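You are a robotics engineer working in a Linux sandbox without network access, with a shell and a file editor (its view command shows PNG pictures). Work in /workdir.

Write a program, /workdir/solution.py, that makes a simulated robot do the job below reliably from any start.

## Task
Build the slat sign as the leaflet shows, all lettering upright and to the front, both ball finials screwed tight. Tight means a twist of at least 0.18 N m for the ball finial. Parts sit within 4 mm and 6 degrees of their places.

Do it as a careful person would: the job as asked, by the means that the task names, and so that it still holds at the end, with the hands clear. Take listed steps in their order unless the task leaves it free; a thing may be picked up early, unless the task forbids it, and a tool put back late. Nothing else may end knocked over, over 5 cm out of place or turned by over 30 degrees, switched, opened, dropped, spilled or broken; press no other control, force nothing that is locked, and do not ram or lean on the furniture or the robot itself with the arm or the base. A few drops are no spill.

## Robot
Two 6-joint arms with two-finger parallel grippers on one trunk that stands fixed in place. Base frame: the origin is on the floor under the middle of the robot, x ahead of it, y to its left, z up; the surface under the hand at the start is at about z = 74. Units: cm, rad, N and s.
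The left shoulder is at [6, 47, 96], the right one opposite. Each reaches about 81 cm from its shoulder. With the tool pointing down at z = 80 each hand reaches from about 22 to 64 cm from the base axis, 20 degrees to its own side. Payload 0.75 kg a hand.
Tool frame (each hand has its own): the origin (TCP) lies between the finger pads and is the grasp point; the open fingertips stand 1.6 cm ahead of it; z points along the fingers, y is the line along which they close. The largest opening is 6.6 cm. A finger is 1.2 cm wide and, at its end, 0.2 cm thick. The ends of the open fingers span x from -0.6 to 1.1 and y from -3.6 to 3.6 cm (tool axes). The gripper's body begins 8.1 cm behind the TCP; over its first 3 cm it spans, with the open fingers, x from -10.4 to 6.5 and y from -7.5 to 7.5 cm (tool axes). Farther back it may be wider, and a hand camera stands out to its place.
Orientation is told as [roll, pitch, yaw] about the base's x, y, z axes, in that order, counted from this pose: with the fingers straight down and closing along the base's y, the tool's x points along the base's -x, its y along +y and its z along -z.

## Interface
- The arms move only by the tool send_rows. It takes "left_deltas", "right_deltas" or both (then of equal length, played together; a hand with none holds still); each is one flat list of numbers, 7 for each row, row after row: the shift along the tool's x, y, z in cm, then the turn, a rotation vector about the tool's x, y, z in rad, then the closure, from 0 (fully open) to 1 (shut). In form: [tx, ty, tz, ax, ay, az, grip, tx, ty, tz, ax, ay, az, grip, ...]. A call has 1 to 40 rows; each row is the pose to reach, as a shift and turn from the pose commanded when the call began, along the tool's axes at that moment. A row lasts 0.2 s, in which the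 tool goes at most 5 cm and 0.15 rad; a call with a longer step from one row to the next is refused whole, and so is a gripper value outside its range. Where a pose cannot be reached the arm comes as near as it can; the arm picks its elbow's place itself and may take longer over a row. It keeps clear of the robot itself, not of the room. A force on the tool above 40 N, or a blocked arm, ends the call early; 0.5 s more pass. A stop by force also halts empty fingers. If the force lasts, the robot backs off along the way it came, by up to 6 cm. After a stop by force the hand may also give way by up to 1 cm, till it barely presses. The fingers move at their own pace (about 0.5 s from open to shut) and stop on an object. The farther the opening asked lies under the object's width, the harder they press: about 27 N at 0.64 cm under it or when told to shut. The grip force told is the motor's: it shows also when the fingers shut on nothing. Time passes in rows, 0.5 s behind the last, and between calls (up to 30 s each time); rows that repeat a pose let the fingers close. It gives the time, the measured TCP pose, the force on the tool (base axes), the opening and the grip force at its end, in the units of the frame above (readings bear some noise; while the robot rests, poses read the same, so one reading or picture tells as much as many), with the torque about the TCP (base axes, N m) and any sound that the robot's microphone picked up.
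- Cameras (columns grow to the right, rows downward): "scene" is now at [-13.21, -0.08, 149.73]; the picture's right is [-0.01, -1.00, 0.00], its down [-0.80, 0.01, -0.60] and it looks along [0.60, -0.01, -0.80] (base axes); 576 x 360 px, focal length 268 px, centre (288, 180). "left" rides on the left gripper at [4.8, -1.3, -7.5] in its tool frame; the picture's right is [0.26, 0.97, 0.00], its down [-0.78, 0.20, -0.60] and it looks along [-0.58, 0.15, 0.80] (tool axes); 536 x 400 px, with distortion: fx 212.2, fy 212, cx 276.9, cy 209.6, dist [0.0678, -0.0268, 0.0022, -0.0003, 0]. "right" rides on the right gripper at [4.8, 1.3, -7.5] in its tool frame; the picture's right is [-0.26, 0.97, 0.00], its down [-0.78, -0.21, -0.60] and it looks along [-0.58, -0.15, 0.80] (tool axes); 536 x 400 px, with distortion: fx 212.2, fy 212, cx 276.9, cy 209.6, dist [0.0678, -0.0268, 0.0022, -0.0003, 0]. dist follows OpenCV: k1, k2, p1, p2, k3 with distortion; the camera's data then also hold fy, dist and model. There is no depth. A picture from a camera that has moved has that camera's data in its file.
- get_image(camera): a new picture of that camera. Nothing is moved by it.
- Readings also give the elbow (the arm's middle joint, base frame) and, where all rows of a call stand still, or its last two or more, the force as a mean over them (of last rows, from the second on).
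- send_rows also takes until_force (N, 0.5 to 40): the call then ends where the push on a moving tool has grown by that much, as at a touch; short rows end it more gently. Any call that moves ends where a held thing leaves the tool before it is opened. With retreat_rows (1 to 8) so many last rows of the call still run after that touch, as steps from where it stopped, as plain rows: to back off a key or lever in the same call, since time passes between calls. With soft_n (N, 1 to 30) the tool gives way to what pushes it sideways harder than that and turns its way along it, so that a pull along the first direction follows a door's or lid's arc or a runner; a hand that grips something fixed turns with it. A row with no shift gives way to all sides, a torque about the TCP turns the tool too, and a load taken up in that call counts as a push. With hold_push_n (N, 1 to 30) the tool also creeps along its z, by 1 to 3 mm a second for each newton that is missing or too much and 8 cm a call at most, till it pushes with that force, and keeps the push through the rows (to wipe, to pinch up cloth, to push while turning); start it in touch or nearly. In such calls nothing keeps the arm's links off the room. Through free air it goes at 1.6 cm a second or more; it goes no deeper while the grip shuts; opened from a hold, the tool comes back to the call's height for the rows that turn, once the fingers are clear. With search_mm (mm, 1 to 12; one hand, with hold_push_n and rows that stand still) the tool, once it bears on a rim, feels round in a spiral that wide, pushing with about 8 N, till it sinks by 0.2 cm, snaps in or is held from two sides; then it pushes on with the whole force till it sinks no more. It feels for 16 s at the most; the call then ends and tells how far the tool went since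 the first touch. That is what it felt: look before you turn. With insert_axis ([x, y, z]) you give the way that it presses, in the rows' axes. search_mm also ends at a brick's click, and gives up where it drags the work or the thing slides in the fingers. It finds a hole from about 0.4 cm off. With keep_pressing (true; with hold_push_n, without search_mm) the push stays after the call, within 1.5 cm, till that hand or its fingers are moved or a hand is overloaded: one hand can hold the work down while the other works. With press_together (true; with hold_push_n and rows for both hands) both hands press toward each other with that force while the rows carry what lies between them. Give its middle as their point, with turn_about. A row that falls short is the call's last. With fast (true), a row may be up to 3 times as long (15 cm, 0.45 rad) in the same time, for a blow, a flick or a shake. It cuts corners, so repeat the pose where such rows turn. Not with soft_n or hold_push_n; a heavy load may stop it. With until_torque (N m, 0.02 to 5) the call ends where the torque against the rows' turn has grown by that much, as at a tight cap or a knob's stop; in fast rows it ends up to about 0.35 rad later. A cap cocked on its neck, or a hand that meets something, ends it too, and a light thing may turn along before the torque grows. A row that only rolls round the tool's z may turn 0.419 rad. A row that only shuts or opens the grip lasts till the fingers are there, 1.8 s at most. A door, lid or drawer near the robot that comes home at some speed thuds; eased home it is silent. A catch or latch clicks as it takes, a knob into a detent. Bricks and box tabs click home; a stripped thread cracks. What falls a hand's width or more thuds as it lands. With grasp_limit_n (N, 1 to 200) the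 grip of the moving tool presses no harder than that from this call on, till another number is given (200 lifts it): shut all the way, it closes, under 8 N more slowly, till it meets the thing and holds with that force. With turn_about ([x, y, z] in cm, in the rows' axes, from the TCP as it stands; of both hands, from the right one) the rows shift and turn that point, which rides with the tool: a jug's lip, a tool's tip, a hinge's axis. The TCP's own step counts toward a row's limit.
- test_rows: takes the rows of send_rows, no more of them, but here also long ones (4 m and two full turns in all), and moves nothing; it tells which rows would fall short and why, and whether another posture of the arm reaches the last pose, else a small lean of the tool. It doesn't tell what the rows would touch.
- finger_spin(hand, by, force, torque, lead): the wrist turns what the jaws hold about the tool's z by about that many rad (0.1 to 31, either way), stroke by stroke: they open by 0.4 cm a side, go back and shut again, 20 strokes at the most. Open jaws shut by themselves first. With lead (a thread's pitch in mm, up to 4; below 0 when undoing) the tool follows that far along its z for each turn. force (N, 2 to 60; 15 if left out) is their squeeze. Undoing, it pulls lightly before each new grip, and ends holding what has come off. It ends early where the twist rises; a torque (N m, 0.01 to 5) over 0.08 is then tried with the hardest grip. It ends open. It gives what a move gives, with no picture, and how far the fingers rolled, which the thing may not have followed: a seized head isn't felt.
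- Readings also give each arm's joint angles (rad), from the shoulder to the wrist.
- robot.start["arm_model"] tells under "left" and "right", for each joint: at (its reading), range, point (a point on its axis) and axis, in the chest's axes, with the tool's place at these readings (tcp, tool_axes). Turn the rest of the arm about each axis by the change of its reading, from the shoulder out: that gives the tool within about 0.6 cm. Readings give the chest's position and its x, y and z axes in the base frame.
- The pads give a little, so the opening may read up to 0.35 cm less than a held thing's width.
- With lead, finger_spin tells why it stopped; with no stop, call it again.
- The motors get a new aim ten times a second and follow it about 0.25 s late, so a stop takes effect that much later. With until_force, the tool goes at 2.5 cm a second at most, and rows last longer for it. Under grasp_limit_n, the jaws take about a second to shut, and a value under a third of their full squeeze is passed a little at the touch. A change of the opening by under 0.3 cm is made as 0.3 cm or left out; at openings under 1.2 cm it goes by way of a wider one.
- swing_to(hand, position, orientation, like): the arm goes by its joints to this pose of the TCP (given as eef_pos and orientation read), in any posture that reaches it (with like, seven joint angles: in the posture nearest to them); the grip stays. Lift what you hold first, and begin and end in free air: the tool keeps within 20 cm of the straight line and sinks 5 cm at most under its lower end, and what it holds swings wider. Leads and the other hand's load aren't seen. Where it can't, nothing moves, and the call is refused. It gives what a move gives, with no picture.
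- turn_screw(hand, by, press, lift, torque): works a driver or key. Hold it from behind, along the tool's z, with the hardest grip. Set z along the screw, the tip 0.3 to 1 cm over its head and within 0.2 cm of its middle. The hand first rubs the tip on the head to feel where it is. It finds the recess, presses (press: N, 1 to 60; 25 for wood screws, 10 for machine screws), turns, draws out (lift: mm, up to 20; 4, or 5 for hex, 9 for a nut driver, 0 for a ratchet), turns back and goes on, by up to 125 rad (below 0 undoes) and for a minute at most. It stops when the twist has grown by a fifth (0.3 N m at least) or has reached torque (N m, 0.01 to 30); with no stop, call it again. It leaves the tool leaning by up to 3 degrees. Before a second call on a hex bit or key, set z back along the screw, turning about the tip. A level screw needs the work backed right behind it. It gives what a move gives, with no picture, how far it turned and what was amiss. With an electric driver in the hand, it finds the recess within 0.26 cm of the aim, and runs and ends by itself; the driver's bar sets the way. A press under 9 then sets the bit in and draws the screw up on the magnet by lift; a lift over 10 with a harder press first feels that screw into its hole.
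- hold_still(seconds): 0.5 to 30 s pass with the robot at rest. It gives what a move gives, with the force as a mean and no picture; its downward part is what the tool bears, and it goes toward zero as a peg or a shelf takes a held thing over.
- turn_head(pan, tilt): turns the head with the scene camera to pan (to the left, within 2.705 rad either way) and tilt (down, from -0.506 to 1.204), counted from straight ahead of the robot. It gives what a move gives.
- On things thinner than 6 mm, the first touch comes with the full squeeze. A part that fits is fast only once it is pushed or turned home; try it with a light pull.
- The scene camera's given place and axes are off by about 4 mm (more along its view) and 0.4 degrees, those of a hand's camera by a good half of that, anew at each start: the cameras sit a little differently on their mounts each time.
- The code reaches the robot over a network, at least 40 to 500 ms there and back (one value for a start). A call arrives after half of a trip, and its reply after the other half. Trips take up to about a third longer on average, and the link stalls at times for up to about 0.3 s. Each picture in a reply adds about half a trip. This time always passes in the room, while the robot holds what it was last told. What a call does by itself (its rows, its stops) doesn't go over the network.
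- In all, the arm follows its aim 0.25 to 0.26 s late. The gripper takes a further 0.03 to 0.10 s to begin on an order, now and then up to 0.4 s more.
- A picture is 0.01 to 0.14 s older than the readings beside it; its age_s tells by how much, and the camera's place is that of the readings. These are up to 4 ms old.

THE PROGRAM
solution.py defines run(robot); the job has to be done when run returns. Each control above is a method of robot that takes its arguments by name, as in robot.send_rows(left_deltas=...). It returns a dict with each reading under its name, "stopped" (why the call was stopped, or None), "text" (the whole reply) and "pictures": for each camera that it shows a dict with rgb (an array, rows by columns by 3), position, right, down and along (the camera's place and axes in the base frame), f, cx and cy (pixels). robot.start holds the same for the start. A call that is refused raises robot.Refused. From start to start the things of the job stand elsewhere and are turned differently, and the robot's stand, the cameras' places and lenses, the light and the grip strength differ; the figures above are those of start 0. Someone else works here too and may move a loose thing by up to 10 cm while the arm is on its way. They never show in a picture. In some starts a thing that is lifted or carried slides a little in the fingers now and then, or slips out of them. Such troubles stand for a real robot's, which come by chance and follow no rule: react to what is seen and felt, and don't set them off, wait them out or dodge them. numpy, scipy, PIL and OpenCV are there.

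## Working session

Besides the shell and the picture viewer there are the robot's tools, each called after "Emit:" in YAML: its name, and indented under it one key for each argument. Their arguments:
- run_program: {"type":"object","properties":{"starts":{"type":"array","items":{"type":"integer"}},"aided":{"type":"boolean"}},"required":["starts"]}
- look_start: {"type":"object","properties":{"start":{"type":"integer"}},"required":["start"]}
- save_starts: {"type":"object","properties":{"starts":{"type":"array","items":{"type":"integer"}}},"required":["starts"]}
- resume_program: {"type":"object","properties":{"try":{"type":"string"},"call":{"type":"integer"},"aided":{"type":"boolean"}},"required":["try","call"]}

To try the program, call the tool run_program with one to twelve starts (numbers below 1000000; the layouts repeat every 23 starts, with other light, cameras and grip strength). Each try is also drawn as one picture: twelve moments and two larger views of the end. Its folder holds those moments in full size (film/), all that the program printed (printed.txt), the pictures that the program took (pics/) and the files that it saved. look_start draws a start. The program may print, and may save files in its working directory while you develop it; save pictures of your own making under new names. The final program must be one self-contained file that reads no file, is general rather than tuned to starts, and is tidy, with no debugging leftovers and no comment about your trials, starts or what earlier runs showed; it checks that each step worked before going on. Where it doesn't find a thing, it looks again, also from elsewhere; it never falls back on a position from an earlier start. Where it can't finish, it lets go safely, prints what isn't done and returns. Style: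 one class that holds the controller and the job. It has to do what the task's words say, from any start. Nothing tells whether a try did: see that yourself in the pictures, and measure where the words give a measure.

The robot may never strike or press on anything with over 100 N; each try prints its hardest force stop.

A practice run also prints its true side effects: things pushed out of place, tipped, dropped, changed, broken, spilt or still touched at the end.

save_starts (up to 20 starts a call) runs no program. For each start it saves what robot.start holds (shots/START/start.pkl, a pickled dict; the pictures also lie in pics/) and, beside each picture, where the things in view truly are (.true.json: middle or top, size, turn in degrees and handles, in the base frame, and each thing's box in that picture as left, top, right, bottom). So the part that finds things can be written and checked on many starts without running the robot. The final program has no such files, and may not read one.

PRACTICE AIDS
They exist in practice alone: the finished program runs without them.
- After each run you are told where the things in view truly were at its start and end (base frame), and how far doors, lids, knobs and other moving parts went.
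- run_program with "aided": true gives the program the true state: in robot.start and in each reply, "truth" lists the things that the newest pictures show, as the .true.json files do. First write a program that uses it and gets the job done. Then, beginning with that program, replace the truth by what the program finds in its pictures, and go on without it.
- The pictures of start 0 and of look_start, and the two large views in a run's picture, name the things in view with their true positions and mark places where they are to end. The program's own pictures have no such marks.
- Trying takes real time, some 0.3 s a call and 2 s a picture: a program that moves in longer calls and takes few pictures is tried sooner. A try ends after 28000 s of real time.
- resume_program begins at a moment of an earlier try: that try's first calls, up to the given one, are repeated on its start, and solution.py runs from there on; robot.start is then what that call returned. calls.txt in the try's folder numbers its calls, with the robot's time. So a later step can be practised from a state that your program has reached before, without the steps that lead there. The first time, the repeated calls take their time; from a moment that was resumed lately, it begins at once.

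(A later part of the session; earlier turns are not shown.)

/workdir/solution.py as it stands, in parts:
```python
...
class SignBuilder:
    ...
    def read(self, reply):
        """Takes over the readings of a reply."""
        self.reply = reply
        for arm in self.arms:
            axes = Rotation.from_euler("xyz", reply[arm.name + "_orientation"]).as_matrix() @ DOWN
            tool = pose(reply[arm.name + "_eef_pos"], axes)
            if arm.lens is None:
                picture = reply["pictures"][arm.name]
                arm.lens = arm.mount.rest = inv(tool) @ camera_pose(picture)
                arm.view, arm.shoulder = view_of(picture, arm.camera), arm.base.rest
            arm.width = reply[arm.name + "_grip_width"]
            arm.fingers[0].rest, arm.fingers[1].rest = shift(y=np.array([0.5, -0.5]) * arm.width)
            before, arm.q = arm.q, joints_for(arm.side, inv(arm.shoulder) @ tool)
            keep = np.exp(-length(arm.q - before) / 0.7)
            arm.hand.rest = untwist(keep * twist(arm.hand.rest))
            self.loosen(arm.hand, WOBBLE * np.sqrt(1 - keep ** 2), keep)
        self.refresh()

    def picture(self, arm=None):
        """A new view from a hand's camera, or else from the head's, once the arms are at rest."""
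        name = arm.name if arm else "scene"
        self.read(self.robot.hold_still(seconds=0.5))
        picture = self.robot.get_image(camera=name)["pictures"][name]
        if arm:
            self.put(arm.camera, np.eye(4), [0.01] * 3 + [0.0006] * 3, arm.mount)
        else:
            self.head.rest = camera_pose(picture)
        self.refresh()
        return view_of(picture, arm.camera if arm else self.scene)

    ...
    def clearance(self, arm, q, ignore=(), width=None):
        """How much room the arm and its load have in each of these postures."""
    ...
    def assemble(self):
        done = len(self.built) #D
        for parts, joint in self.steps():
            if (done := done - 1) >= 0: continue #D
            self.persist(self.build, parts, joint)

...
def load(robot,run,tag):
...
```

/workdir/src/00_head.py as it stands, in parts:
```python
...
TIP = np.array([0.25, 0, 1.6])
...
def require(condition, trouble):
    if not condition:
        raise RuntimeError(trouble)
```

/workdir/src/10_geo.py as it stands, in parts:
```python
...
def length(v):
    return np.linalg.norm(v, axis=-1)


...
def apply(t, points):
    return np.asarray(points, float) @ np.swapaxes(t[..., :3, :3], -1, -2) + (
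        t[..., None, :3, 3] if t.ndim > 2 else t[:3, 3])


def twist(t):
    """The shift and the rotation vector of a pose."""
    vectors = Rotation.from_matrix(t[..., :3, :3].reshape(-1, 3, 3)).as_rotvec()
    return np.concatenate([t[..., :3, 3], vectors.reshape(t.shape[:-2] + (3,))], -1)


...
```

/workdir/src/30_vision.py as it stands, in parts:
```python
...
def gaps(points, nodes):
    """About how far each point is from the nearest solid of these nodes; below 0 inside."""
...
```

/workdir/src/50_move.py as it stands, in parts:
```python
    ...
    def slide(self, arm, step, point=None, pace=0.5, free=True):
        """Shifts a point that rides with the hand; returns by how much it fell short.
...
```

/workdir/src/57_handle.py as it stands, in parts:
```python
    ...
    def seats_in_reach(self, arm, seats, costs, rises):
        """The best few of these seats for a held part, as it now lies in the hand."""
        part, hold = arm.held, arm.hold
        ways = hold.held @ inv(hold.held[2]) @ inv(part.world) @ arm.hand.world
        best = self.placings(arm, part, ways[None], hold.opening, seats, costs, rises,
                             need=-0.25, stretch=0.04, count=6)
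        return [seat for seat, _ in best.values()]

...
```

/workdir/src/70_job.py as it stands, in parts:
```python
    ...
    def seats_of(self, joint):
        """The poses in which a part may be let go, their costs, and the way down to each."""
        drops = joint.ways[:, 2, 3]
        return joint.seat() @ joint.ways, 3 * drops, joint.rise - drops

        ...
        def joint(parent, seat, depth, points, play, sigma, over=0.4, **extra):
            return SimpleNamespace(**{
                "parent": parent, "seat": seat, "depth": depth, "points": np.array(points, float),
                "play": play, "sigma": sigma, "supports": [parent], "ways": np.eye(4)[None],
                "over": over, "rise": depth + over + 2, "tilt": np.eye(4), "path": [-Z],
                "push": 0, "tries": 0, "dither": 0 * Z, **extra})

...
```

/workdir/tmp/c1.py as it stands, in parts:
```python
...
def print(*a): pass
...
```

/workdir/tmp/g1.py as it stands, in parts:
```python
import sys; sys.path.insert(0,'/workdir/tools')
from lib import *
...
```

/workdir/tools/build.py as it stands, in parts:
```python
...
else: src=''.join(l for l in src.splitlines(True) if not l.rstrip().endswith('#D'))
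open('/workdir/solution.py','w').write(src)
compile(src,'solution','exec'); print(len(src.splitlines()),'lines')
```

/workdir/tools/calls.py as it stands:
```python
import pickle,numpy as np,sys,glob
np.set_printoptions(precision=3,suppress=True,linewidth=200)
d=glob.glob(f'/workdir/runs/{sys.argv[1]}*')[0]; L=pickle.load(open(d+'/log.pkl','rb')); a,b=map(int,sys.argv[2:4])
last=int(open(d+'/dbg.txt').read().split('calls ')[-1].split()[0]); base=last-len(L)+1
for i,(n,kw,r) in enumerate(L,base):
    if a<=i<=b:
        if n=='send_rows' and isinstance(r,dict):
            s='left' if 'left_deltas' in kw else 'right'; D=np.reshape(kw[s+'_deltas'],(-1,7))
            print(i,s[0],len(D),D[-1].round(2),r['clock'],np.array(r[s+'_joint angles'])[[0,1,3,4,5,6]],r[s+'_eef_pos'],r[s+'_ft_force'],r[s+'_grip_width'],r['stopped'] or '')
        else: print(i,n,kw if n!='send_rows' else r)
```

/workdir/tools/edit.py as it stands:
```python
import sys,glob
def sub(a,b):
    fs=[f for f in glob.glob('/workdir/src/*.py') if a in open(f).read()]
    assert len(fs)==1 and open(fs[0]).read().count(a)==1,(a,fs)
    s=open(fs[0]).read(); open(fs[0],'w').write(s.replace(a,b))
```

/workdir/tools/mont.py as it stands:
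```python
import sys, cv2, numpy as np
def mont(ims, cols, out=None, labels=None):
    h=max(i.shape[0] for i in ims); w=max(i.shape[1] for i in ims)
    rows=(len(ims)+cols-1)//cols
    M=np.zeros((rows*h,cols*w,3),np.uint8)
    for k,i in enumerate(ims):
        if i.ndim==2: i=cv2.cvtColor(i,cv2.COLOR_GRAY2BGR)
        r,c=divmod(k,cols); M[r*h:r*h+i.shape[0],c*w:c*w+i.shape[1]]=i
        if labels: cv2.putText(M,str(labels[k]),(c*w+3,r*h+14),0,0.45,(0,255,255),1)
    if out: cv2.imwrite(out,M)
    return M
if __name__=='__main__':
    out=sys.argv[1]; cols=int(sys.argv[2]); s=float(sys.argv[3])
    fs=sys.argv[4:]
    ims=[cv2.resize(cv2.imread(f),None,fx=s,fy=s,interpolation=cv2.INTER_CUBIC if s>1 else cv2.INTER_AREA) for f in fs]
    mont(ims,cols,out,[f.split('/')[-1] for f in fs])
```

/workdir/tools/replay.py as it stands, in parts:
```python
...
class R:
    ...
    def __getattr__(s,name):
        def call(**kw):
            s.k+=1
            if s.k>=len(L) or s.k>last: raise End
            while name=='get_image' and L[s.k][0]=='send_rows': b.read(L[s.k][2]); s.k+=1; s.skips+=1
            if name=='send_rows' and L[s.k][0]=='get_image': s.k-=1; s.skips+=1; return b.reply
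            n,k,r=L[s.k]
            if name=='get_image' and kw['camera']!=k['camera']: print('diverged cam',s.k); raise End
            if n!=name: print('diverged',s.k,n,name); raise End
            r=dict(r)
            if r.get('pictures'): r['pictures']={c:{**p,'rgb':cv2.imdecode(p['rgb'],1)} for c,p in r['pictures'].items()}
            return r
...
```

```bash
cd /workdir && cat > tmp/g2.py <<'E'
import glob,re,ast,numpy as np
np.set_printoptions(precision=2,suppress=True,linewidth=200)
rows=[]
for f in sorted(glob.glob('runs/05[689]_*/dbg.txt')+glob.glob('runs/06*/dbg.txt')):
    part=None
    for l in open(f):
        if l.startswith('take'): part=l.split('short')[0][5:].strip()
        if l.startswith('down') and part and ('slat' in part or 'spacer' in part):
            F,m=re.match(r'down (\[.*?\]) (\[.*\])',l).groups(); rows.append((f[5:17],part,*ast.literal_eval(F),*np.ravel(ast.literal_eval(m))))
A=np.array([r[2:] for r in rows]); print(len(A))
for k in('slat left','spacer right','slat right','spacer left'):
    s=np.array([k in r[1] for r in rows]); 
    if s.any(): print(k,s.sum(),'mean',A[s].mean(0),'sd',A[s].std(0))
for i in np.argsort(-np.abs(A[:,3]))[:10]: print(rows[i][:2],A[i])
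print()
for i in np.argsort(-A[:,2])[:10]: print(rows[i][:2],A[i])
E
python tmp/g2.py
```

```text
388
slat left 193 mean [ 0.59 -0.61  1.41  0.02  0.03 -0.03  0.02  0.02 -0.01] sd [1.85 3.18 0.92 0.16 0.08 0.14 0.16 0.09 0.21]
spacer right 194 mean [ 0.78  1.07  1.78 -0.   -0.01  0.01 -0.    0.01 -0.01] sd [1.43 2.24 1.04 0.11 0.08 0.14 0.11 0.08 0.13]
slat right 1 mean [ 1.    1.2   2.5  -0.1   0.1   0.11 -0.1   0.04  0.02] sd [0. 0. 0. 0. 0. 0. 0. 0. 0.]
('059_start148', 'green slat left') [-0.8   2.9   4.4   1.61  0.02  0.32  1.51  0.5   2.14]
('058_start131', 'white slat left') [-3.3   6.2  -1.7   0.35  0.12  0.28  0.35  0.06  0.08]
('058_start136', 'green slat left') [-3.    6.2  -0.4   0.32  0.16  0.01  0.32  0.06 -0.08]
('056_start119', 'blue slat left') [-1.2   4.3   0.6   0.31 -0.07  0.13  0.31 -0.06  0.08]
('056_start124', 'spacer right') [ 1.5   1.    2.   -0.31  0.03  0.13 -0.31  0.06 -0.07]
('058_start132', 'green slat left') [-2.4   4.3   0.7   0.29 -0.03  0.05  0.29 -0.22  0.01]
('059_start145', 'blue slat left') [-1.    1.8   1.4   0.29 -0.03 -0.04  0.29 -0.09 -0.07]
('058_start130', 'spacer right') [-0.1   0.    2.4  -0.29  0.05  0.11 -0.29 -0.01  0.  ]
('059_start162', 'spacer right') [-2.3  -4.6   0.8  -0.25 -0.13 -0.01 -0.25  0.04  0.13]
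('056_start118', 'yellow slat left') [ 1.7  -2.1   1.3   0.25  0.04  0.18  0.25  0.1   0.26]

('056_start121', 'spacer right') [-0.3  -3.6  12.3   0.09 -0.15  0.32  0.09 -0.05  0.34]
('060_start150', 'green slat left') [-3.1   8.8   5.5   0.21  0.11  0.38  0.21  0.04  0.37]
('059_start148', 'green slat left') [-0.8   2.9   4.4   1.61  0.02  0.32  1.51  0.5   2.14]
('056_start126', 'spacer right') [ 0.1   2.2   3.5   0.11  0.01 -0.01  0.11 -0.06 -0.26]
('056_start126', 'spacer right') [ 0.1   0.    3.4  -0.16  0.18  0.26 -0.16  0.06  0.03]
('056_start117', 'white slat left') [ 2.3  -3.7   3.4  -0.14 -0.01 -0.35 -0.14  0.15 -0.3 ]
('058_start136', 'white slat left') [ 4.8  -7.5   3.3  -0.13  0.02 -0.32 -0.13 -0.   -0.17]
('058_start127', 'blue slat left') [0.8  0.2  3.2  0.19 0.09 0.02 0.19 0.03 0.11]
('058_start137', 'spacer right') [ 3.    3.1   3.2  -0.06 -0.15 -0.14 -0.06 -0.08 -0.17]
('058_start128', 'spacer right') [ 0.8   0.2   3.1  -0.02 -0.    0.05 -0.02  0.04  0.05]
```

```bash
cd /workdir && R=runs/060_start157; python tools/mont.py tmp/m.jpg 3 0.55 $R/v0403.jpg $R/v0406.jpg $R/v0420.jpg $R/v0432.jpg $R/v0434.jpg $R/v0478.jpg; python tools/calls.py 060_start157 403 438 | grep -v "hold_still\|get_im"
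```

```text
404 l 7 [ 2.91 -0.68 -0.01  0.    0.    0.    1.  ] 846.3 [ 1.517  0.59   1.667 -2.105  0.654  2.33 ] [19.8, -13.37, 93.38] [-0.8, 3.1, 7.6] 3.27 
407 l 4 [-4.49  0.74 -0.59  0.    0.    0.    1.  ] 850.3 [ 1.506  0.553  1.644 -1.97   0.581  2.171] [20.02, -13.38, 94.5] [0.3, 0.5, -3.5] 3.27 
408 r 12 [-1.19 -0.51  0.46  0.11  0.33  1.06  0.  ] 855.0 [0.606 0.744 1.508 0.592 1.527 0.663] [31.1, -16.07, 81.77] [-4.4, -3.1, 1.8] 6.6 
411 l 5 [ 3.11 -0.6   0.41  0.    0.    0.01  1.  ] 859.1 [ 1.511  0.581  1.649 -2.049  0.618  2.258] [19.95, -13.57, 93.64] [-1.2, -1.1, 1.6] 3.27 
412 l 5 [-2.49  0.48  0.49  0.    0.    0.    1.  ] 860.9 [ 1.496  0.581  1.607 -1.972  0.569  2.155] [20.59, -14.11, 94.04] [-1.1, -0.2, -2.4] 3.27 
413 l 5 [ 1.24 -0.35 -0.85  0.   -0.02 -0.01  1.  ] 862.7 [ 1.508  0.579  1.66  -2.065  0.616  2.279] [20.02, -13.37, 93.47] [0.2, -5.5, -2.7] 3.27 
414 l 5 [-0.96  0.36  0.49  0.    0.    0.    1.  ] 864.5 [ 1.497  0.579  1.642 -2.046  0.592  2.25 ] [20.36, -13.66, 93.73] [0.1, 0.1, -2.6] 3.27 
415 l 5 [ 1.   -0.33 -0.25  0.    0.    0.    1.  ] 866.4 [ 1.506  0.578  1.66  -2.07   0.616  2.285] [20.08, -13.38, 93.56] [0.1, -0.3, -2.3] 3.27 
416 l 5 [-1.    0.38  0.25  0.    0.    0.    1.  ] 868.2 [ 1.501  0.576  1.646 -2.044  0.593  2.25 ] [20.2, -13.6, 93.74] [0.5, -0.6, -3.5] 3.27 
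417 l 5 [0.54 0.15 0.   0.   0.   0.   1.  ] 870.1 [ 1.501  0.572  1.658 -2.068  0.599  2.274] [20.16, -13.43, 93.75] [-0.1, -0.2, -2.1] 3.27 
418 l 5 [ 1.43 -0.33 -0.3   0.    0.    0.    1.  ] 871.9 [ 1.508  0.576  1.669 -2.098  0.63   2.318] [19.96, -13.32, 93.77] [0.2, -1.0, 0.1] 3.27 
423 l 2 [-1.71  0.14  0.06  0.   -0.01  0.    1.  ] 877.9 [ 1.508  0.576  1.658 -2.072  0.613  2.267] [19.95, -13.45, 93.67] [-0.2, -2.2, -3.9] 3.27 
424 l 5 [ 0.5   0.07 -0.06  0.    0.    0.    1.  ] 879.8 [ 1.506  0.574  1.669 -2.1    0.618  2.3  ] [19.93, -13.38, 93.74] [0.1, -5.4, -3.4] 3.27 
425 l 5 [ 1.4  -0.33 -0.33  0.    0.    0.    1.  ] 881.6 [ 1.513  0.574  1.686 -2.128  0.649  2.344] [19.79, -13.09, 93.69] [0.1, -2.2, 1.3] 3.2 
426 l 5 [ 0.01 -0.01 -0.01  0.    0.    0.    1.  ] 883.5 [ 1.513  0.574  1.691 -2.133  0.651  2.353] [19.75, -12.98, 93.46] [-0.9, -2.9, 0.7] 3.2 
427 l 5 [-1.71  0.18  0.34  0.    0.    0.    1.  ] 885.3 [ 1.503  0.572  1.676 -2.093  0.614  2.295] [20.08, -13.14, 93.44] [0.1, -0.9, -3.6] 3.2 
428 l 5 [ 0.72 -0.36 -0.15  0.    0.    0.    1.  ] 887.2 [ 1.51   0.572  1.674 -2.101  0.637  2.316] [19.94, -13.22, 93.84] [-0.6, -0.1, -1.8] 3.2 
429 l 5 [ 1.14  0.08 -0.19  0.    0.    0.    1.  ] 889.0 [ 1.515  0.576  1.695 -2.135  0.656  2.36 ] [19.67, -12.94, 93.42] [0.0, -1.1, 0.8] 3.2 
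430 l 5 [-1.87  0.21  0.44  0.    0.    0.    1.  ] 890.8 [ 1.504  0.576  1.662 -2.08   0.611  2.281] [20.09, -13.44, 93.67] [-0.4, 0.6, -3.6] 3.2 
435 l 7 [ 3.12 -0.37 -0.09  0.    0.    0.    1.  ] 902.5 [ 1.511  0.592  1.688 -2.166  0.675  2.386] [19.89, -13.13, 93.3] [-0.7, 1.0, 6.3] 3.2 
438 l 4 [-3.98  0.71 -0.37  0.    0.    0.    1.  ] 909.0 [ 1.506  0.557  1.674 -2.068  0.609  2.269] [19.94, -13.16, 94.2] [-0.1, -2.0, -3.4] 2.31 
```

View /workdir/tmp/m.jpg

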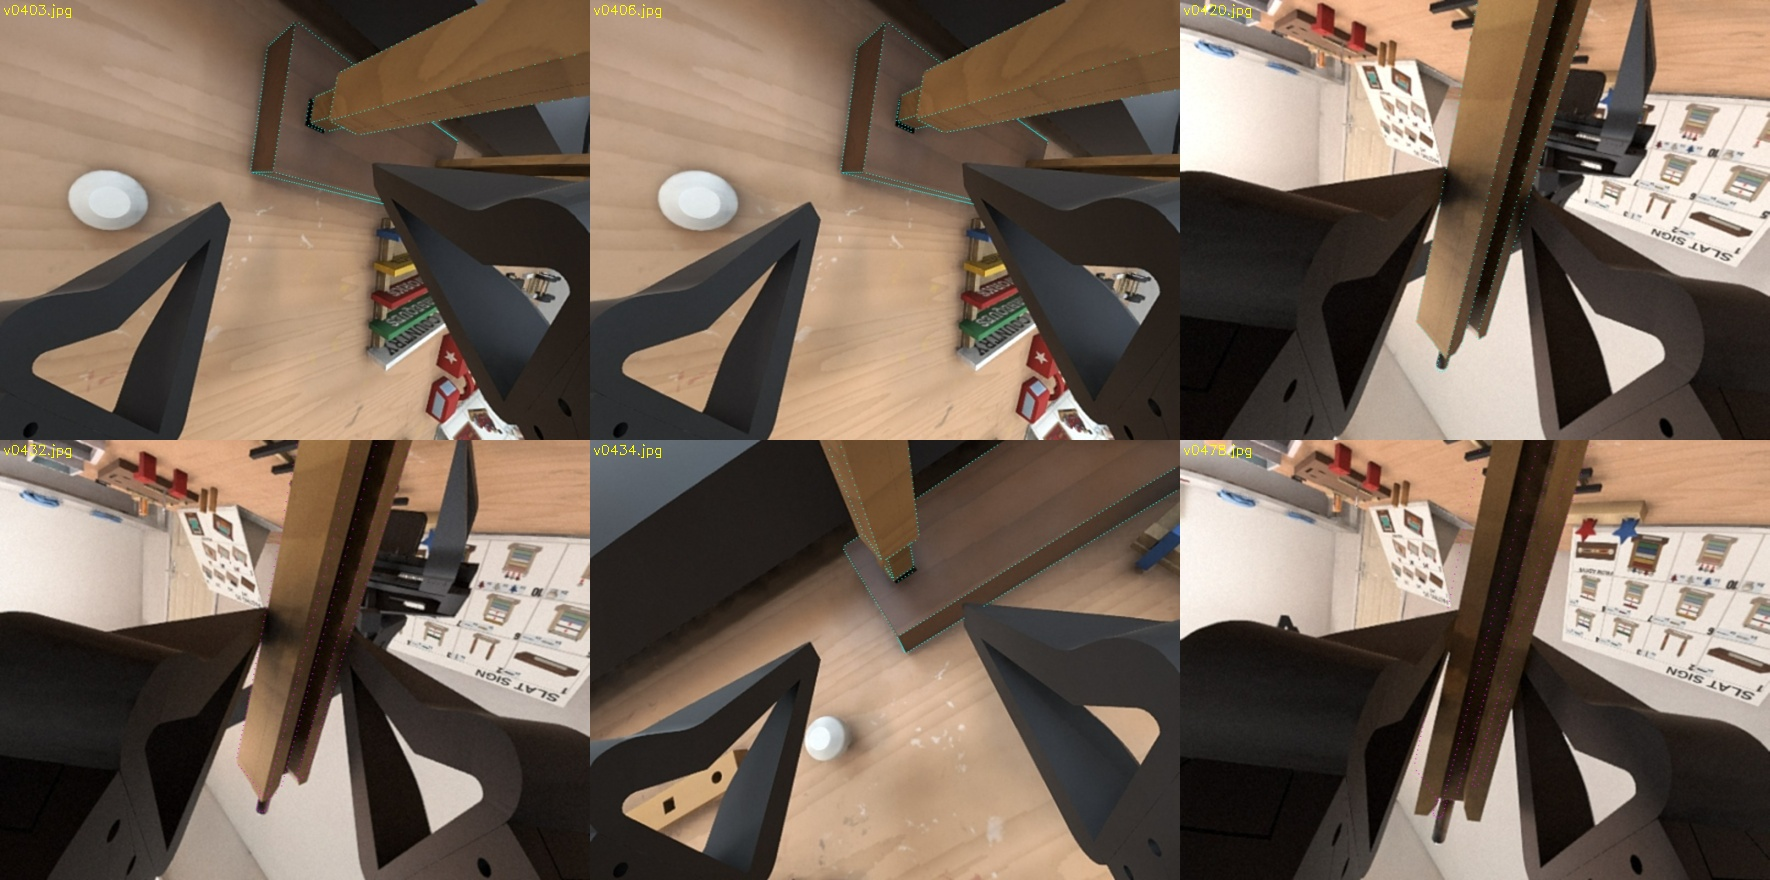

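```bash
cd /workdir && grep -h "TROUBLE" runs/04[68]_*/dbg.txt runs/05[689]_*/dbg.txt runs/060_*/dbg.txt | sed 's/.*TROUBLE //' | sed -E 's/(green|blue|white|yellow|red) (slat|star)/\2/' | sort | uniq -c | sort -rn | head -40; echo; grep -H "slipped out" runs/04[568]_*/dbg.txt runs/05[689]_*/dbg.txt runs/060_*/dbg.txt | grep TROUBLE | sed 's/runs.//;s/.dbg.txt:#//;s/TROUBLE the//' | tr '\n' ';'; echo; echo corner holds; grep -H "take post.*width 3" runs/04[68]_*/dbg.txt runs/05[689]_*/dbg.txt runs/060_*/dbg.txt | cut -d/ -f2 | tr '\n' ' '; cat > tmp/g3.py <<'E'
import glob,re,numpy as np,collections
D=collections.defaultdict(list); A=collections.defaultdict(list)
for f in sorted(glob.glob('runs/05[689]_*/dbg.txt')+glob.glob('runs/06*/dbg.txt')):
    part=None;n=0
    for l in open(f):
        if l.startswith('take'): part=l.split('short')[0].split()[-2]+('C' if 'post' in l and 'width 3' in l else ''); n=0
        m=re.search(r' held .*\(\d+, array\(\[([\d. ]+)\]',l)
        if m: D[part].append(float(m[1]))
        if l.startswith('in '): n+=1
        if l.startswith('down'): A[part].append(n)
for k,v in D.items(): print(k,len(v),np.sort(v)[:6],np.median(v),'entries',np.bincount(A[k]))
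E
python tmp/g3.py
```

```text
     18 no hand can take the finial
     12 no hand can take the cross rail
      8 the slat is not where it was
      8 the finial is not where it was
      8 the finial and its place do not show
      7 the slat slipped out
      7 the cross rail is not where it was
      7 a move is out of reach
      6 the star is not where it was
      6 the post and its place do not show
      6 a part lay askew in the hand
      5 no hand can take the star to its place
      5 no hand can take the post
      5 no hand can take the finial to its place
      5 no hand can take the cross rail to its place
      4 the cross rail slipped out
      4 no hand can take the slat to its place
      3 there is no way to place the post
      3 the spacer is not where it was
      3 the foot is not where it was
      3 the finial did not stay put
      3 no hand can take the slat
      2 the fingers missed the spacer
      2 it found no way there; nothing moved
      1 there is no way to place the star
      1 there is no way to place the slat
      1 the star slipped out
      1 the spacer slipped out
      1 the slat stuck on its way
      1 the slat is not in its place
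      1 the post stuck on its way
      1 the post is not where it was
      1 the post is not in its place
      1 the finial turned in the hand
      1 the finial stuck on its way
      1 the fingers missed the post
      1 the fingers missed the finial
      1 the fingers missed the cross rail
      1 a finial is not tight

045_start22 432  green slat slipped out;045_start7 806  cross rail slipped out;046_start16 890  red slat slipped out;046_start74 1600  blue star slipped out;048_start100 343  green slat slipped out;048_start100 366  green slat slipped out;058_start132 792  red slat slipped out;058_start137 38  cross rail slipped out;058_start137 474  blue slat slipped out;059_start141 444  blue slat slipped out;059_start152 819  cross rail slipped out;059_start162 39  cross rail slipped out;059_start162 383  green slat slipped out;060_start158 426  spacer slipped out;060_start159 41  cross rail slipped out;
corner holds
046_start16 046_start7 046_start79 048_start103 048_start111 048_start112 048_start93 048_start94 048_start98 056_start117 056_start121 056_start122 056_start125 056_start126 058_start131 058_start134 058_start135 059_start144 059_start145 059_start148 059_start162 060_start154 060_start157 060_start158 060_start161 rail 85 [0.58 0.63 0.63 0.66 0.67 0.67] 0.79 entries [ 0 37  1]
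finial 166 [0.3  0.44 0.49 0.54 0.56 0.56] 0.71 entries [ 0 56 11  5  0  3  1]
post 71 [0.62 0.64 0.65 0.75 0.76 0.76] 0.83 entries [ 0 60  7  0  2]
spacer 196 [0.64 0.65 0.67 0.67 0.67 0.67] 0.73 entries [  0 188   6]
slat 203 [0.55 0.55 0.58 0.59 0.6  0.6 ] 0.76 entries [  0 190   2   1   1]
postC 16 [0.73 0.76 0.82 0.82 0.82 0.83] 0.87 entries [ 0 13  0  2]
star 113 [0.48 0.49 0.55 0.57 0.6  0.6 ] 0.7 entries [  0 103   5   1   2]
```

```bash
cd /workdir && grep -v option runs/060_start158/dbg.txt | cut -c1-190 | grep -B9 -A5 "TROUBLE a part\|TROUBLE the fingers\|TROUBLE the spacer is not"; python tools/calls.py 060_start158 892 899| grep -v "hold_still\|get_im"
```

```text
plan white slat left [1.5  0.   1.7  0.01 2.97 0.08] 4.371
# 601 near white slat 11 (1, array([0.94, 0.86, 0.84]), array([ 98, 107,  86]))
# 604 near white slat 4.5 (1, array([0.89, 0.79, 0.78]), array([ 85,  68, 114]))
take white slat left short [ 0.1   0.06 -0.11] width 0.69 30.3
   suspect ['grasp'] [50] [0.56] [0.7] [array([ 0.15,  0.02,  0.06,  0.01, -0.04,  0.  ])]
# 613 held 0.69 [ 0.27  0.03  1.69 -0.   -0.05  0.  ] (1, array([0.67]), array([47]))
# 616 held 0.69 [ 0.28  0.04  1.73 -0.   -0.06  0.  ] (0, array([0.69]), array([47]))
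   suspect ['grasp'] [46] [0.24] [0.66] [array([ 0.1 ,  0.  ,  0.39, -0.  , -0.01, -0.  ])]
set white slat [  28.   38.   74. -120.] [  27.83   37.95   74.   -119.44]
# 626 TROUBLE a part lay askew in the hand
== checkpoint trouble626 call 626 cpu 176 MB 895
# 634 sought white slat [27.84 37.96 74.    0.   -0.   -2.07] None
plan white slat left [1.5  0.   1.7  0.   2.97 0.  ] 2.27
# 638 near white slat 11 (0, array([0.74]), array([55]))
# 641 near white slat 4.5 (0, array([0.82]), array([84]))
--
in 0 [2.13 0.99]
down [2.6, -2.3, 1.7] [[0.03, 0.01, -0.3], [0.03, 0.07, -0.31]]
# 674 seen 1 [[0.02, -0.01, -0.05], [0.02, 0.01, -0.19]] [1.98 1.14 1.37] (0, array([0.75, 0.  , 0.  ]), array([38,  0,  0]))
home [[0.02, -0.01, -0.25], [0.02, 0.01, -0.39]]
vantage [1.48 1.59] [1, 340, 70, 0, 18]
after [ 0.02 -0.05 -0.1   0.88  0.21 -0.23]
== checkpoint 8 call 679 cpu 188 MB 895
plan spacer right [ 0.    0.    0.15  3.14 -0.    0.  ] 0.6
# 685 NOT SEEN spacer 11 (0, array([0.71, 0.1 ]), array([78, 43]))
# 685 TROUBLE the spacer is not where it was
== checkpoint trouble685 call 685 cpu 189 MB 895
# 693 sought spacer [ 41.87 -25.61  75.2    0.    -0.02  -1.68] None
plan spacer right [0.   0.   0.15 0.   3.14 0.  ] 0.6
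# 698 near spacer 11 (0, array([0.92]), array([44]))
# 701 near spacer 4.5 (0, array([0.91]), array([60]))
--
home [[-0.01, -0.05, 0.02], [-0.01, -0.07, -0.04]]
vantage [1.37 1.61] [2, 0, 70, 0, 14]
after [ 0.03  0.01 -0.08 -0.2  -0.04 -0.21]
== checkpoint 12 call 885 cpu 240 MB 895
plan cross rail right [ 0.    0.    0.45  3.14 -0.    0.  ] 0.0
# 891 near cross rail 11 (0, array([0.83]), array([90]))
# 894 near cross rail 4.5 (1, array([0.87]), array([110]))
# 897 send_rows STOPPED stopped in row 4 (right hand): the force on the tool passed its limit at 42 N (the readings are from after the stop); the commanded pose is now the measured one
take cross rail right short [-0.24  0.01 -0.98] width 0.0 20.1
# 898 TROUBLE the fingers missed the cross rail
== checkpoint trouble898 call 898 cpu 241 MB 895
# 908 sought cross rail [ 42.55 -44.91  74.     0.    -0.    -3.14] None
plan cross rail right [ 0.    0.    0.45  3.14 -0.    0.  ] 0.0
# 912 near cross rail 11 (0, array([0.83]), array([88]))
# 915 near cross rail 4.5 (0, array([0.86]), array([111]))
892 r 6 [ 0.11 -0.45  6.36 -0.   -0.    0.01  0.3 ] 1982.8 [0.164 0.208 2.271 0.023 0.635 0.084] [36.56, -41.62, 80.49] [-0.5, 0.8, 2.7] 4.6 
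895 r 9 [0.06 0.05 2.4  0.   0.   0.   0.3 ] 1986.6 [0.164 0.284 2.279 0.026 0.552 0.084] [36.59, -41.62, 78.04] [-0.1, 1.4, 1.7] 4.6 
896 r 9 [ 0.06 -0.15  2.01  0.    0.    0.    0.3 ] 1989.0 [0.159 0.319 2.283 0.028 0.508 0.072] [36.71, -41.76, 76.92] [-10.2, -1.3, 34.2] 4.6 
897 r 6 [0.03 0.11 0.07 0.   0.   0.   0.3 ] 1990.4 [0.161 0.318 2.281 0.026 0.511 0.082] [36.71, -41.79, 76.97] [-2.8, 0.6, 7.9] 4.58 stopped in row 4 (right hand): the force on the tool passed its limit at 42 N (the readings are from after the stop); the commanded pose is now the measured one
898 r 2 [0. 0. 0. 0. 0. 0. 1.] 1991.6 [0.161 0.318 2.281 0.035 0.508 0.075] [36.8, -41.7, 77.0] [-0.8, 0.0, 1.0] 0.0 
899 r 2 [0.  0.  0.  0.  0.  0.  0.3] 1992.8 [0.161 0.318 2.281 0.035 0.511 0.075] [36.75, -41.7, 77.01] [-1.9, 0.4, 2.2] 4.62 
```

```bash
cd /workdir && grep -h checkpoint runs/060_start158/dbg.txt | head -14 | cut -c15-; for r in runs/060_* runs/059_*; do grep -h checkpoint $r/dbg.txt | tail -1 | awk '{printf "%s ",$NF}'; done; echo; grep -v option runs/060_start158/dbg.txt | cut -c1-190 | grep -B5 -A8 "TROUBLE the spacer slipped"; for a in "058_start132 792" "058_start137 474" "059_start141 444" "059_start162 383" "060_start158 426" "046_start74 1600"; do set -- $a; grep -B3 -A4 "# $2 TROUBLE" runs/$1/dbg.txt | grep -v "option\|checkp" | cut -c1-110; grep -A200 "# $2 TROUBLE" runs/$1/dbg.txt | grep -m1 sought; done
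```

```text
survey call 25 cpu 22 MB 239
clear call 99 cpu 32 MB 323
haul call 182 cpu 52 MB 323
1 call 248 cpu 65 MB 323
2 call 316 cpu 81 MB 323
3 call 362 cpu 103 MB 323
4 call 410 cpu 118 MB 323
trouble426 call 426 cpu 124 MB 323
5 call 489 cpu 142 MB 323
6 call 535 cpu 153 MB 323
7 call 594 cpu 167 MB 323
trouble626 call 626 cpu 176 MB 895
8 call 679 cpu 188 MB 895
trouble685 call 685 cpu 189 MB 895
335 541 336 323 324 326 327 336 895 350 338 323 353 338 337 340 324 332 342 338 339 334 350 350 
# 416 near spacer 11 (1, array([0.89, 0.68, 0.88, 0.94]), array([ 36,  91, 111, 104]))
# 419 near spacer 4.5 (1, array([0.8 , 0.73, 0.91, 0.65]), array([55, 72, 61, 60]))
take spacer right short [ 0.02  0.04 -0.02] width 0.69 30.2
# 425 held 0.69 [ 0.25 -0.01  1.6   0.01 -0.    0.  ] (0, array([0.68]), array([42]))
# 426 send_rows STOPPED stopped in row 8 (right hand): the held thing left the tool; the commanded pose is now the measured one
# 426 TROUBLE the spacer slipped out
== checkpoint trouble426 call 426 cpu 124 MB 323
# 437 sought spacer [ 40.13 -17.42  75.03  -0.04  -0.01  -1.54] None
plan spacer right [3.8  0.   0.15 0.   2.67 0.  ] 16.784
# 442 near spacer 11 (1, array([0.84, 0.64, 0.89]), array([153, 140,  34]))
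# 445 near spacer 4.5 (0, array([0.82, 0.63, 0.81]), array([112, 109,  53]))
take spacer right short [0.07 0.07 0.  ] width 0.69 30.3
# 453 held 0.69 [ 0.25 -0.01  1.59  0.   -0.    0.  ] (0, array([0.7]), array([47]))
# 456 seen 2 [[0.06, 0.33, 20.75], [-0.03, -0.11, 22.48]] [2.53 1.14 1.52] (5, array([0.64, 0.61, 0.  ]), array([34, 47,  0]))
# 791 held 0.7 [ 0.25  0.05  3.07  0.03 -0.    0.  ] (1, array([0.92]), array([56]))
# 792 send_rows STOPPED stopped in row 13 (left hand): the held thing left the tool; the commanded pose is now
# 792 send_rows heard: thud
# 792 TROUBLE the red slat slipped out
# 793 TROUBLE a move is out of reach
# 803 sought red slat [39.62  4.43 74.    0.    0.   -1.27] None
take blue slat left short [ 0.22  0.04 -0.05] width 0.67 33.0
# 473 held 0.67 [ 0.24 -0.    1.58  0.    0.01  0.  ] (0, array([0.77]), array([44]))
# 474 send_rows STOPPED stopped in row 8 (left hand): the held thing left the tool; the commanded pose is now 
# 474 TROUBLE the blue slat slipped out
# 484 sought blue slat [39.75 18.84 75.09 -0.    0.01 -1.48] None
# 440 near blue slat 4.5 (1, array([0.71, 0.9 , 0.94, 0.75]), array([ 76, 136, 106,  49]))
take blue slat left short [ 0.11  0.05 -0.03] width 0.7 29.3
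# 444 send_rows STOPPED stopped in row 7 (left hand): the held thing left the tool; the commanded pose is now 
# 444 TROUBLE the blue slat slipped out
# 454 sought blue slat [33.34 26.94 74.54 -0.01  0.01 -1.5 ] slat rack
plan blue slat left [3.   0.   1.7  0.   2.79 0.  ] 10.493
# 458 near blue slat 11 (1, array([0.76, 0.94, 0.94, 0.81]), array([ 45, 150, 165, 138]))
# 454 sought blue slat [33.34 26.94 74.54 -0.01  0.01 -1.5 ] slat rack
# 378 near green slat 4.5 (1, array([0.91, 0.84, 0.79, 0.76, 0.74]), array([ 73,  68,  75,  56, 112]))
take green slat left short [ 0.17  0.11 -0.06] width 0.68 32.8
# 383 send_rows STOPPED stopped in row 8 (left hand): the held thing left the tool; the commanded pose is now 
# 383 TROUBLE the green slat slipped out
# 393 sought green slat [47.84 16.85 74.55  0.02 -0.02 -1.4 ] slat rack
plan green slat left [3.   0.   1.7  0.   2.79 0.  ] 23.016
# 397 near green slat 11 (1, array([0.89, 0.91, 0.88, 0.83, 0.87]), array([ 98, 107,  76,  28, 156]))
# 393 sought green slat [47.84 16.85 74.55  0.02 -0.02 -1.4 ] slat rack
take spacer right short [ 0.02  0.04 -0.02] width 0.69 30.2
# 425 held 0.69 [ 0.25 -0.01  1.6   0.01 -0.    0.  ] (0, array([0.68]), array([42]))
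# 426 send_rows STOPPED stopped in row 8 (right hand): the held thing left the tool; the commanded pose is now
# 426 TROUBLE the spacer slipped out
# 437 sought spacer [ 40.13 -17.42  75.03  -0.04  -0.01  -1.54] None
# 437 sought spacer [ 40.13 -17.42  75.03  -0.04  -0.01  -1.54] None
# 1594 near blue star 4.5 (0, array([0.7]), array([29]))
take blue star right short [-0.15  0.03 -0.09] width 2.43 21.8
# 1600 send_rows STOPPED stopped in row 1 (right hand): the held thing left the tool; the commanded pose is no
# 1600 TROUBLE the blue star slipped out
   suspect ['hand', 'hand', 'star rack'] [44] [0.19] [0.58] [array([ 0.,  0.,  0., -0.,  0., -0.]), array([-0.
# 1609 sought blue star [ 66.11 -14.33  75.79  -0.01   0.01   1.49] None
```

```bash
cd /workdir && cat > tools/rep.py <<'E'
"""rep(run, tag, last, hook): replays a run offline with its own code from a checkpoint; hook(b,G,r) may patch."""
import sys,pickle,os,numpy as np,cv2,tempfile,builtins
class End(BaseException): pass
def rep(run,tag,last,hook=None,code=None):
    d='/workdir/runs/'+run; L=pickle.load(open(d+'/log.pkl','rb')); G={}
    os.chdir(tempfile.mkdtemp()); exec(compile(open(code or d+'/solution.py').read(),'sol','exec'),G)
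    G['save']=lambda *a:None; G['print']=builtins.print
    class R:
        replay=True; start=L[0][2]; Refused=KeyError; k=0; truth={}
        def n(s): return s.k
        def __getattr__(s,name):
            def call(**kw):
                s.k+=1
                if s.k>=len(L) or s.k>last: raise End
                while name=='hold_still' and L[s.k][0]=='send_rows': b.read(L[s.k][2]); s.k+=1
                if name=='send_rows' and L[s.k][0]=='hold_still': s.k-=1; return b.reply
                n,k,r=L[s.k]
                if n!=name or (name=='get_image' and kw['camera']!=k['camera']): print('diverged',s.k,n,name); raise End
                r=dict(r)
                if r.get('pictures'): r['pictures']={c:{**p,'rgb':cv2.imdecode(p['rgb'],1)} for c,p in r['pictures'].items()}
                return r
            return call
    r=R(); b=G['load'](r,run,tag); r.k=r.base; b.reply=L[r.k][2]
    if hook: hook(b,G,r)
    try: b.assemble()
    except End: pass
    return b,G
E
cat > tmp/g4.py <<'E'
import sys; sys.path.insert(0,'/workdir/tools')
from rep import *
def hook(b,G,r):
    inner=b.choose
    def choose(arm,paths,costs,*a,**k):
        o=inner(arm,paths,costs,*a,**k)
        if r.k>=616: 
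            print('choose',r.k,paths.shape,len(o),G['leeway'](paths).min(1).max())
            if len(paths)<50: print(paths[0], b.clearance(arm,paths[0],k.get('ignore',()),k.get('width')))
        return o
    b.choose=choose
rep('060_start158',7,620,hook)
E
python tmp/g4.py | cut -c1-200 | tail -40; python tools/calls.py 060_start158 610 626| grep -v "hold_still\|get_im"
```

```text
plan white slat left [1.5  0.   1.7  0.01 2.97 0.08] 4.370627116105702
# 601 near white slat 11 (1, array([0.94, 0.86, 0.84]), array([ 98, 107,  86]))
# 604 near white slat 4.5 (1, array([0.89, 0.79, 0.78]), array([ 85,  68, 114]))
take white slat left short [ 0.1   0.06 -0.11] width 0.69 30.3
   suspect ['grasp'] [50] [0.56] [0.7] [array([ 0.15,  0.02,  0.06,  0.01, -0.04,  0.  ])]
# 613 held 0.69 [ 0.27  0.03  1.69 -0.   -0.05  0.  ] (1, array([0.67]), array([47]))
# 616 held 0.69 [ 0.28  0.04  1.73 -0.   -0.06  0.  ] (0, array([0.69]), array([47]))
choose 616 (19, 7, 6) 0 -0.12836017014825674
[[ 1.07  0.7   0.69  0.09  1.63 -0.44]
 [ 1.07  0.68  0.81  0.09  1.53 -0.44]
 [ 1.07  0.68  0.88  0.09  1.46 -0.45]
 [ 1.07  0.68  0.84  0.09  1.5  -0.44]
 [ 1.07  0.69  0.74  0.09  1.59 -0.44]
 [ 1.07  0.73  0.58  0.1   1.71 -0.43]
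 [ 1.07  0.88  0.2   0.1   1.94 -0.42]] [3.79 3.79 2.94 3.79 3.79 3.79 3.79]
choose 616 (2856, 7, 6) 6 0.589479759541664
choose 616 (2856, 7, 6) 6 0.589479759541664
   suspect ['grasp'] [46] [0.24] [0.66] [array([ 0.1 ,  0.  ,  0.39, -0.  , -0.01, -0.  ])]
610 l 2 [0. 0. 0. 0. 0. 0. 1.] 1331.6 [ 0.513  1.021  0.848  0.195  1.145 -1.227] [56.57, 14.47, 78.27] [-6.1, 2.9, -0.2] 0.69 
611 l 10 [-1.46  0.48 -5.23  0.    0.    0.    1.  ] 1334.2 [ 0.513  0.986  0.782  0.188  1.269 -1.201] [56.43, 14.49, 82.2] [1.4, -0.5, -3.3] 0.69 
614 l 6 [-0.15  0.02 -0.81  0.    0.    0.    1.  ] 1338.1 [ 0.513  0.977  0.771  0.187  1.288 -1.197] [56.43, 14.49, 83.03] [3.5, -3.2, -3.1] 0.69 
617 l 22 [  3.65 -19.47  -7.43   0.17   0.01   0.67   1.  ] 1348.8 [ 0.59   0.293  1.756  0.202  1.121 -1.847] [37.75, 21.39, 89.57] [5.9, -2.5, -1.3] 0.69 
618 l 22 [  5.   -18.95   7.79  -0.02   0.05  -0.32   1.  ] 1353.8 [ 0.342  0.021  2.525  0.241  0.613 -1.904] [27.06, 36.6, 81.23] [0.6, -1.0, 1.5] 0.69 
621 l 9 [0.47 0.63 2.02 0.   0.   0.   1.  ] 1359.8 [ 0.333  0.124  2.519  0.267  0.534 -1.939] [27.46, 36.73, 78.9] [0.9, 0.5, -1.7] 0.69 
622 l 3 [ 0.28 -0.49  1.33  0.    0.    0.    1.  ] 1361.0 [ 0.333  0.157  2.532  0.295  0.475 -1.972] [27.4, 36.77, 77.93] [0.1, -0.9, 1.7] 0.69 
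623 l 2 [0.   0.   0.   0.   0.   0.   0.61] 1362.2 [ 0.333  0.157  2.532  0.295  0.476 -1.972] [27.35, 36.79, 77.92] [-0.5, -0.9, 0.8] 2.58 
624 l 9 [-1.19  0.85 -5.03  0.    0.    0.    0.61] 1364.7 [ 0.351 -0.007  2.485  0.208  0.698 -1.845] [27.33, 36.36, 82.61] [-0.6, 0.3, -2.3] 2.58 
```

```bash
cd /workdir && cat > tmp/ed.py <<'E'
import sys; sys.path.insert(0,'/workdir/tools')
from edit import sub
sub('''    flat = points.reshape(-1, 3).astype(np.float32)
''','''    if points.size > 1e6:
        return np.concatenate([gaps(half, nodes) for half in np.array_split(points, 2)])
    flat = points.reshape(-1, 3).astype(np.float32)
''')
sub('''ignore=[part, self.surroundings, *arm.other.body], **options)''','''ignore=[part, *arm.other.body], **options)''')
sub('''            if length(self.slide(arm, apply(grasp, TIP) - tip, tip)) < 0.15:''','''            if not 0.15 < length(self.slide(arm, apply(grasp, TIP) - tip, tip)) < 0.8:''')
sub('''        require(abs(arm.width + 0.15 - hold.width) < 0.4, f"the fingers missed the {part.name}")
''','''        require(self.has_hold(arm), f"the fingers missed the {part.name}")

    def has_hold(self, arm):
        return abs(arm.width + 0.15 - arm.hold.width) < 0.4
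''')
sub('''        return abs(twist(arm.grasp.rest)[4]) < 0.4
''','''        return self.has_hold(arm) and abs(twist(arm.grasp.rest)[4]) < 0.4
''')
sub('''    def seats_of(self, joint):''','''    def seats_of(self, joint, spare=2.0):''')
sub('''3 * drops, joint.rise - drops''','''3 * drops, joint.depth + joint.over + spare - drops''')
sub('''self.seats_in_reach(arm, *self.seats_of(joint))''','''self.seats_in_reach(arm, *self.seats_of(joint, 1.2))''')
sub('''                "over": over, "rise": depth + over + 2, "tilt": np.eye(4), "path": [-Z],
                "push": 0, "tries": 0, "dither": 0 * Z, **extra})''','''                "over": 0.4, "tilt": np.eye(4), "path": [-Z], "push": 0, "tries": 0,
                "dither": 0 * Z, **extra})''')
sub('''play, sigma, over=0.4, **extra):''','''play, sigma, **extra):''')
E
python tmp/ed.py; grep -n "\.rise" src/*.py tmp/p5.py; grep -n "def has_caught" -A14 src/70_job.py; cat tmp/p5.py; cat tools/multi.py; grep -h "^take" runs/05[689]_*/dbg.txt runs/060*/dbg.txt | python -c "
import sys,re,numpy as np
v=[(np.linalg.norm([float(x) for x in re.search(r'\[(.*?)\]',l)[1].split()]),l.strip()) for l in sys.stdin]
print(len(v)); [print(l) for _,l in sorted(v)[-8:]]"
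```

```text
143:    def has_caught(self, arm, finial):
144-        """Tries a finial with a short pull. If the rail comes along, it is pushed back."""
145-        self.slide(arm, 0.6 * Z, free=False)
146-        view, cov = self.picture(arm.other), self.cov.copy()
147-        self.loosen(self.rail, [0, 0, 0.3, 0, 0.03, 0])
148-        fit, self.cov = self.best_fit(view, [self.rail]), cov
149-        end = apply(inv(self.rail.world), finial.world[:3, 3]) * X
150-        print('pull', fit and (fit.shares, apply(untwist(fit.errors[self.rail.slot]), end)), self.reply[arm.name + '_ft_force']) #D
151-        if not fit or apply(untwist(fit.errors[self.rail.slot]), end)[2] < 0.22:
152-            return False
153-        self.slide(arm, -0.7 * Z, free=False)
154-        return True
155-
156-    def enter(self, arm, part, joint):
157-        """Starts a part into its place. Tight fits are first seen from two sides.
import sys; sys.path.insert(0,'/workdir/tmp')
from r5 import *
import builtins,lib
lib.print=lambda *a,**k:None
for run in sys.argv[1:]:
    run=os.path.basename(run); row=[]
    for n,tag in((0,'haul'),(1,'1')):
        if not os.path.exists(f'runs/{run}/cp_{tag}.pkl'): continue
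        for lift in(4,6):
            b=load(run,tag)
            for a in b.arms: a.q=b.posture(a,pose((24,52*a.side,107),DOWN))
            b.refresh(); parts,joint=list(itertools.islice(b.steps(),n+1))[-1]; parts=[p for p in parts if not among(p,b.built)]
            for p in parts: p.holds[0].lift[:]=lift
            p=b.plan(parts,*b.seats_of(joint)); row.append(p and round(b.cost,1))
    builtins.print(run,int(run.split('start')[1])%23,*row,flush=True)
"""multi.py  'RUN|TAG|stmts' ... -> builds a solution.py that resumes each of them, told apart by the clock"""
import sys,pickle,subprocess,glob,os
out='def main(robot):\n    t=robot.start["clock"]; k=min(CASES,key=lambda c:abs(c[0]-t)); print("case",k[1:3],t-k[0])\n    b=load(robot,k[1],k[2]); trace_views(b); exec(k[3],{**globals(),"b":b,"robot":robot}); builtins.print("built",len(b.built))\nCASES=[\n'
for a in sys.argv[1:]:
    run,tag,st=a.split('|',2); n,_=pickle.load(open(f'/workdir/runs/{run}/cp_{tag}.pkl','rb'))
    L=pickle.load(open(f'/workdir/runs/{run}/log.pkl','rb'))
    base=n if False else max(pickle.load(open(f,'rb'))[0] for f in glob.glob(f'/workdir/runs/{run}/cp_*.pkl'))
    last=[l for l in open(f'/workdir/runs/{run}/dbg.txt',errors='ignore') if l.startswith('calls')]
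    off=int(last[-1].split()[1])-(len(L)-1)
    t=next(e[2]['clock'] for e in L[:n-off+1][::-1] if isinstance(e[2],dict) and 'clock' in e[2])
    out+=f'  ({t},{run!r},{tag!r},{st!r}),\n'; print(run,'call',n,'clock',t)
open('/workdir/tmp/xr.py','w').write(out+']\n'); subprocess.run(['python','tools/build.py','tmp/xr.py'],cwd='/workdir',stdout=subprocess.DEVNULL)
918
take post left short [-0.12  0.27 -0.24] width 2.31 28.0
take cross rail right short [-0.19 -0.23 -0.25] width 2.35 33.1
take white star right short [-0.05 -0.01 -0.4 ] width 0.67 33.4
take red star right short [0.36 0.04 0.19] width 0.73 20.0
take red star right short [ 0.26 -0.13  0.32] width 0.71 32.9
take blue star right short [-0.11 -0.21 -0.37] width 0.68 32.6
take post left short [ 0.11 -0.17  0.39] width 3.28 28.0
take cross rail right short [-0.24  0.01 -0.98] width 0.0 20.1
```

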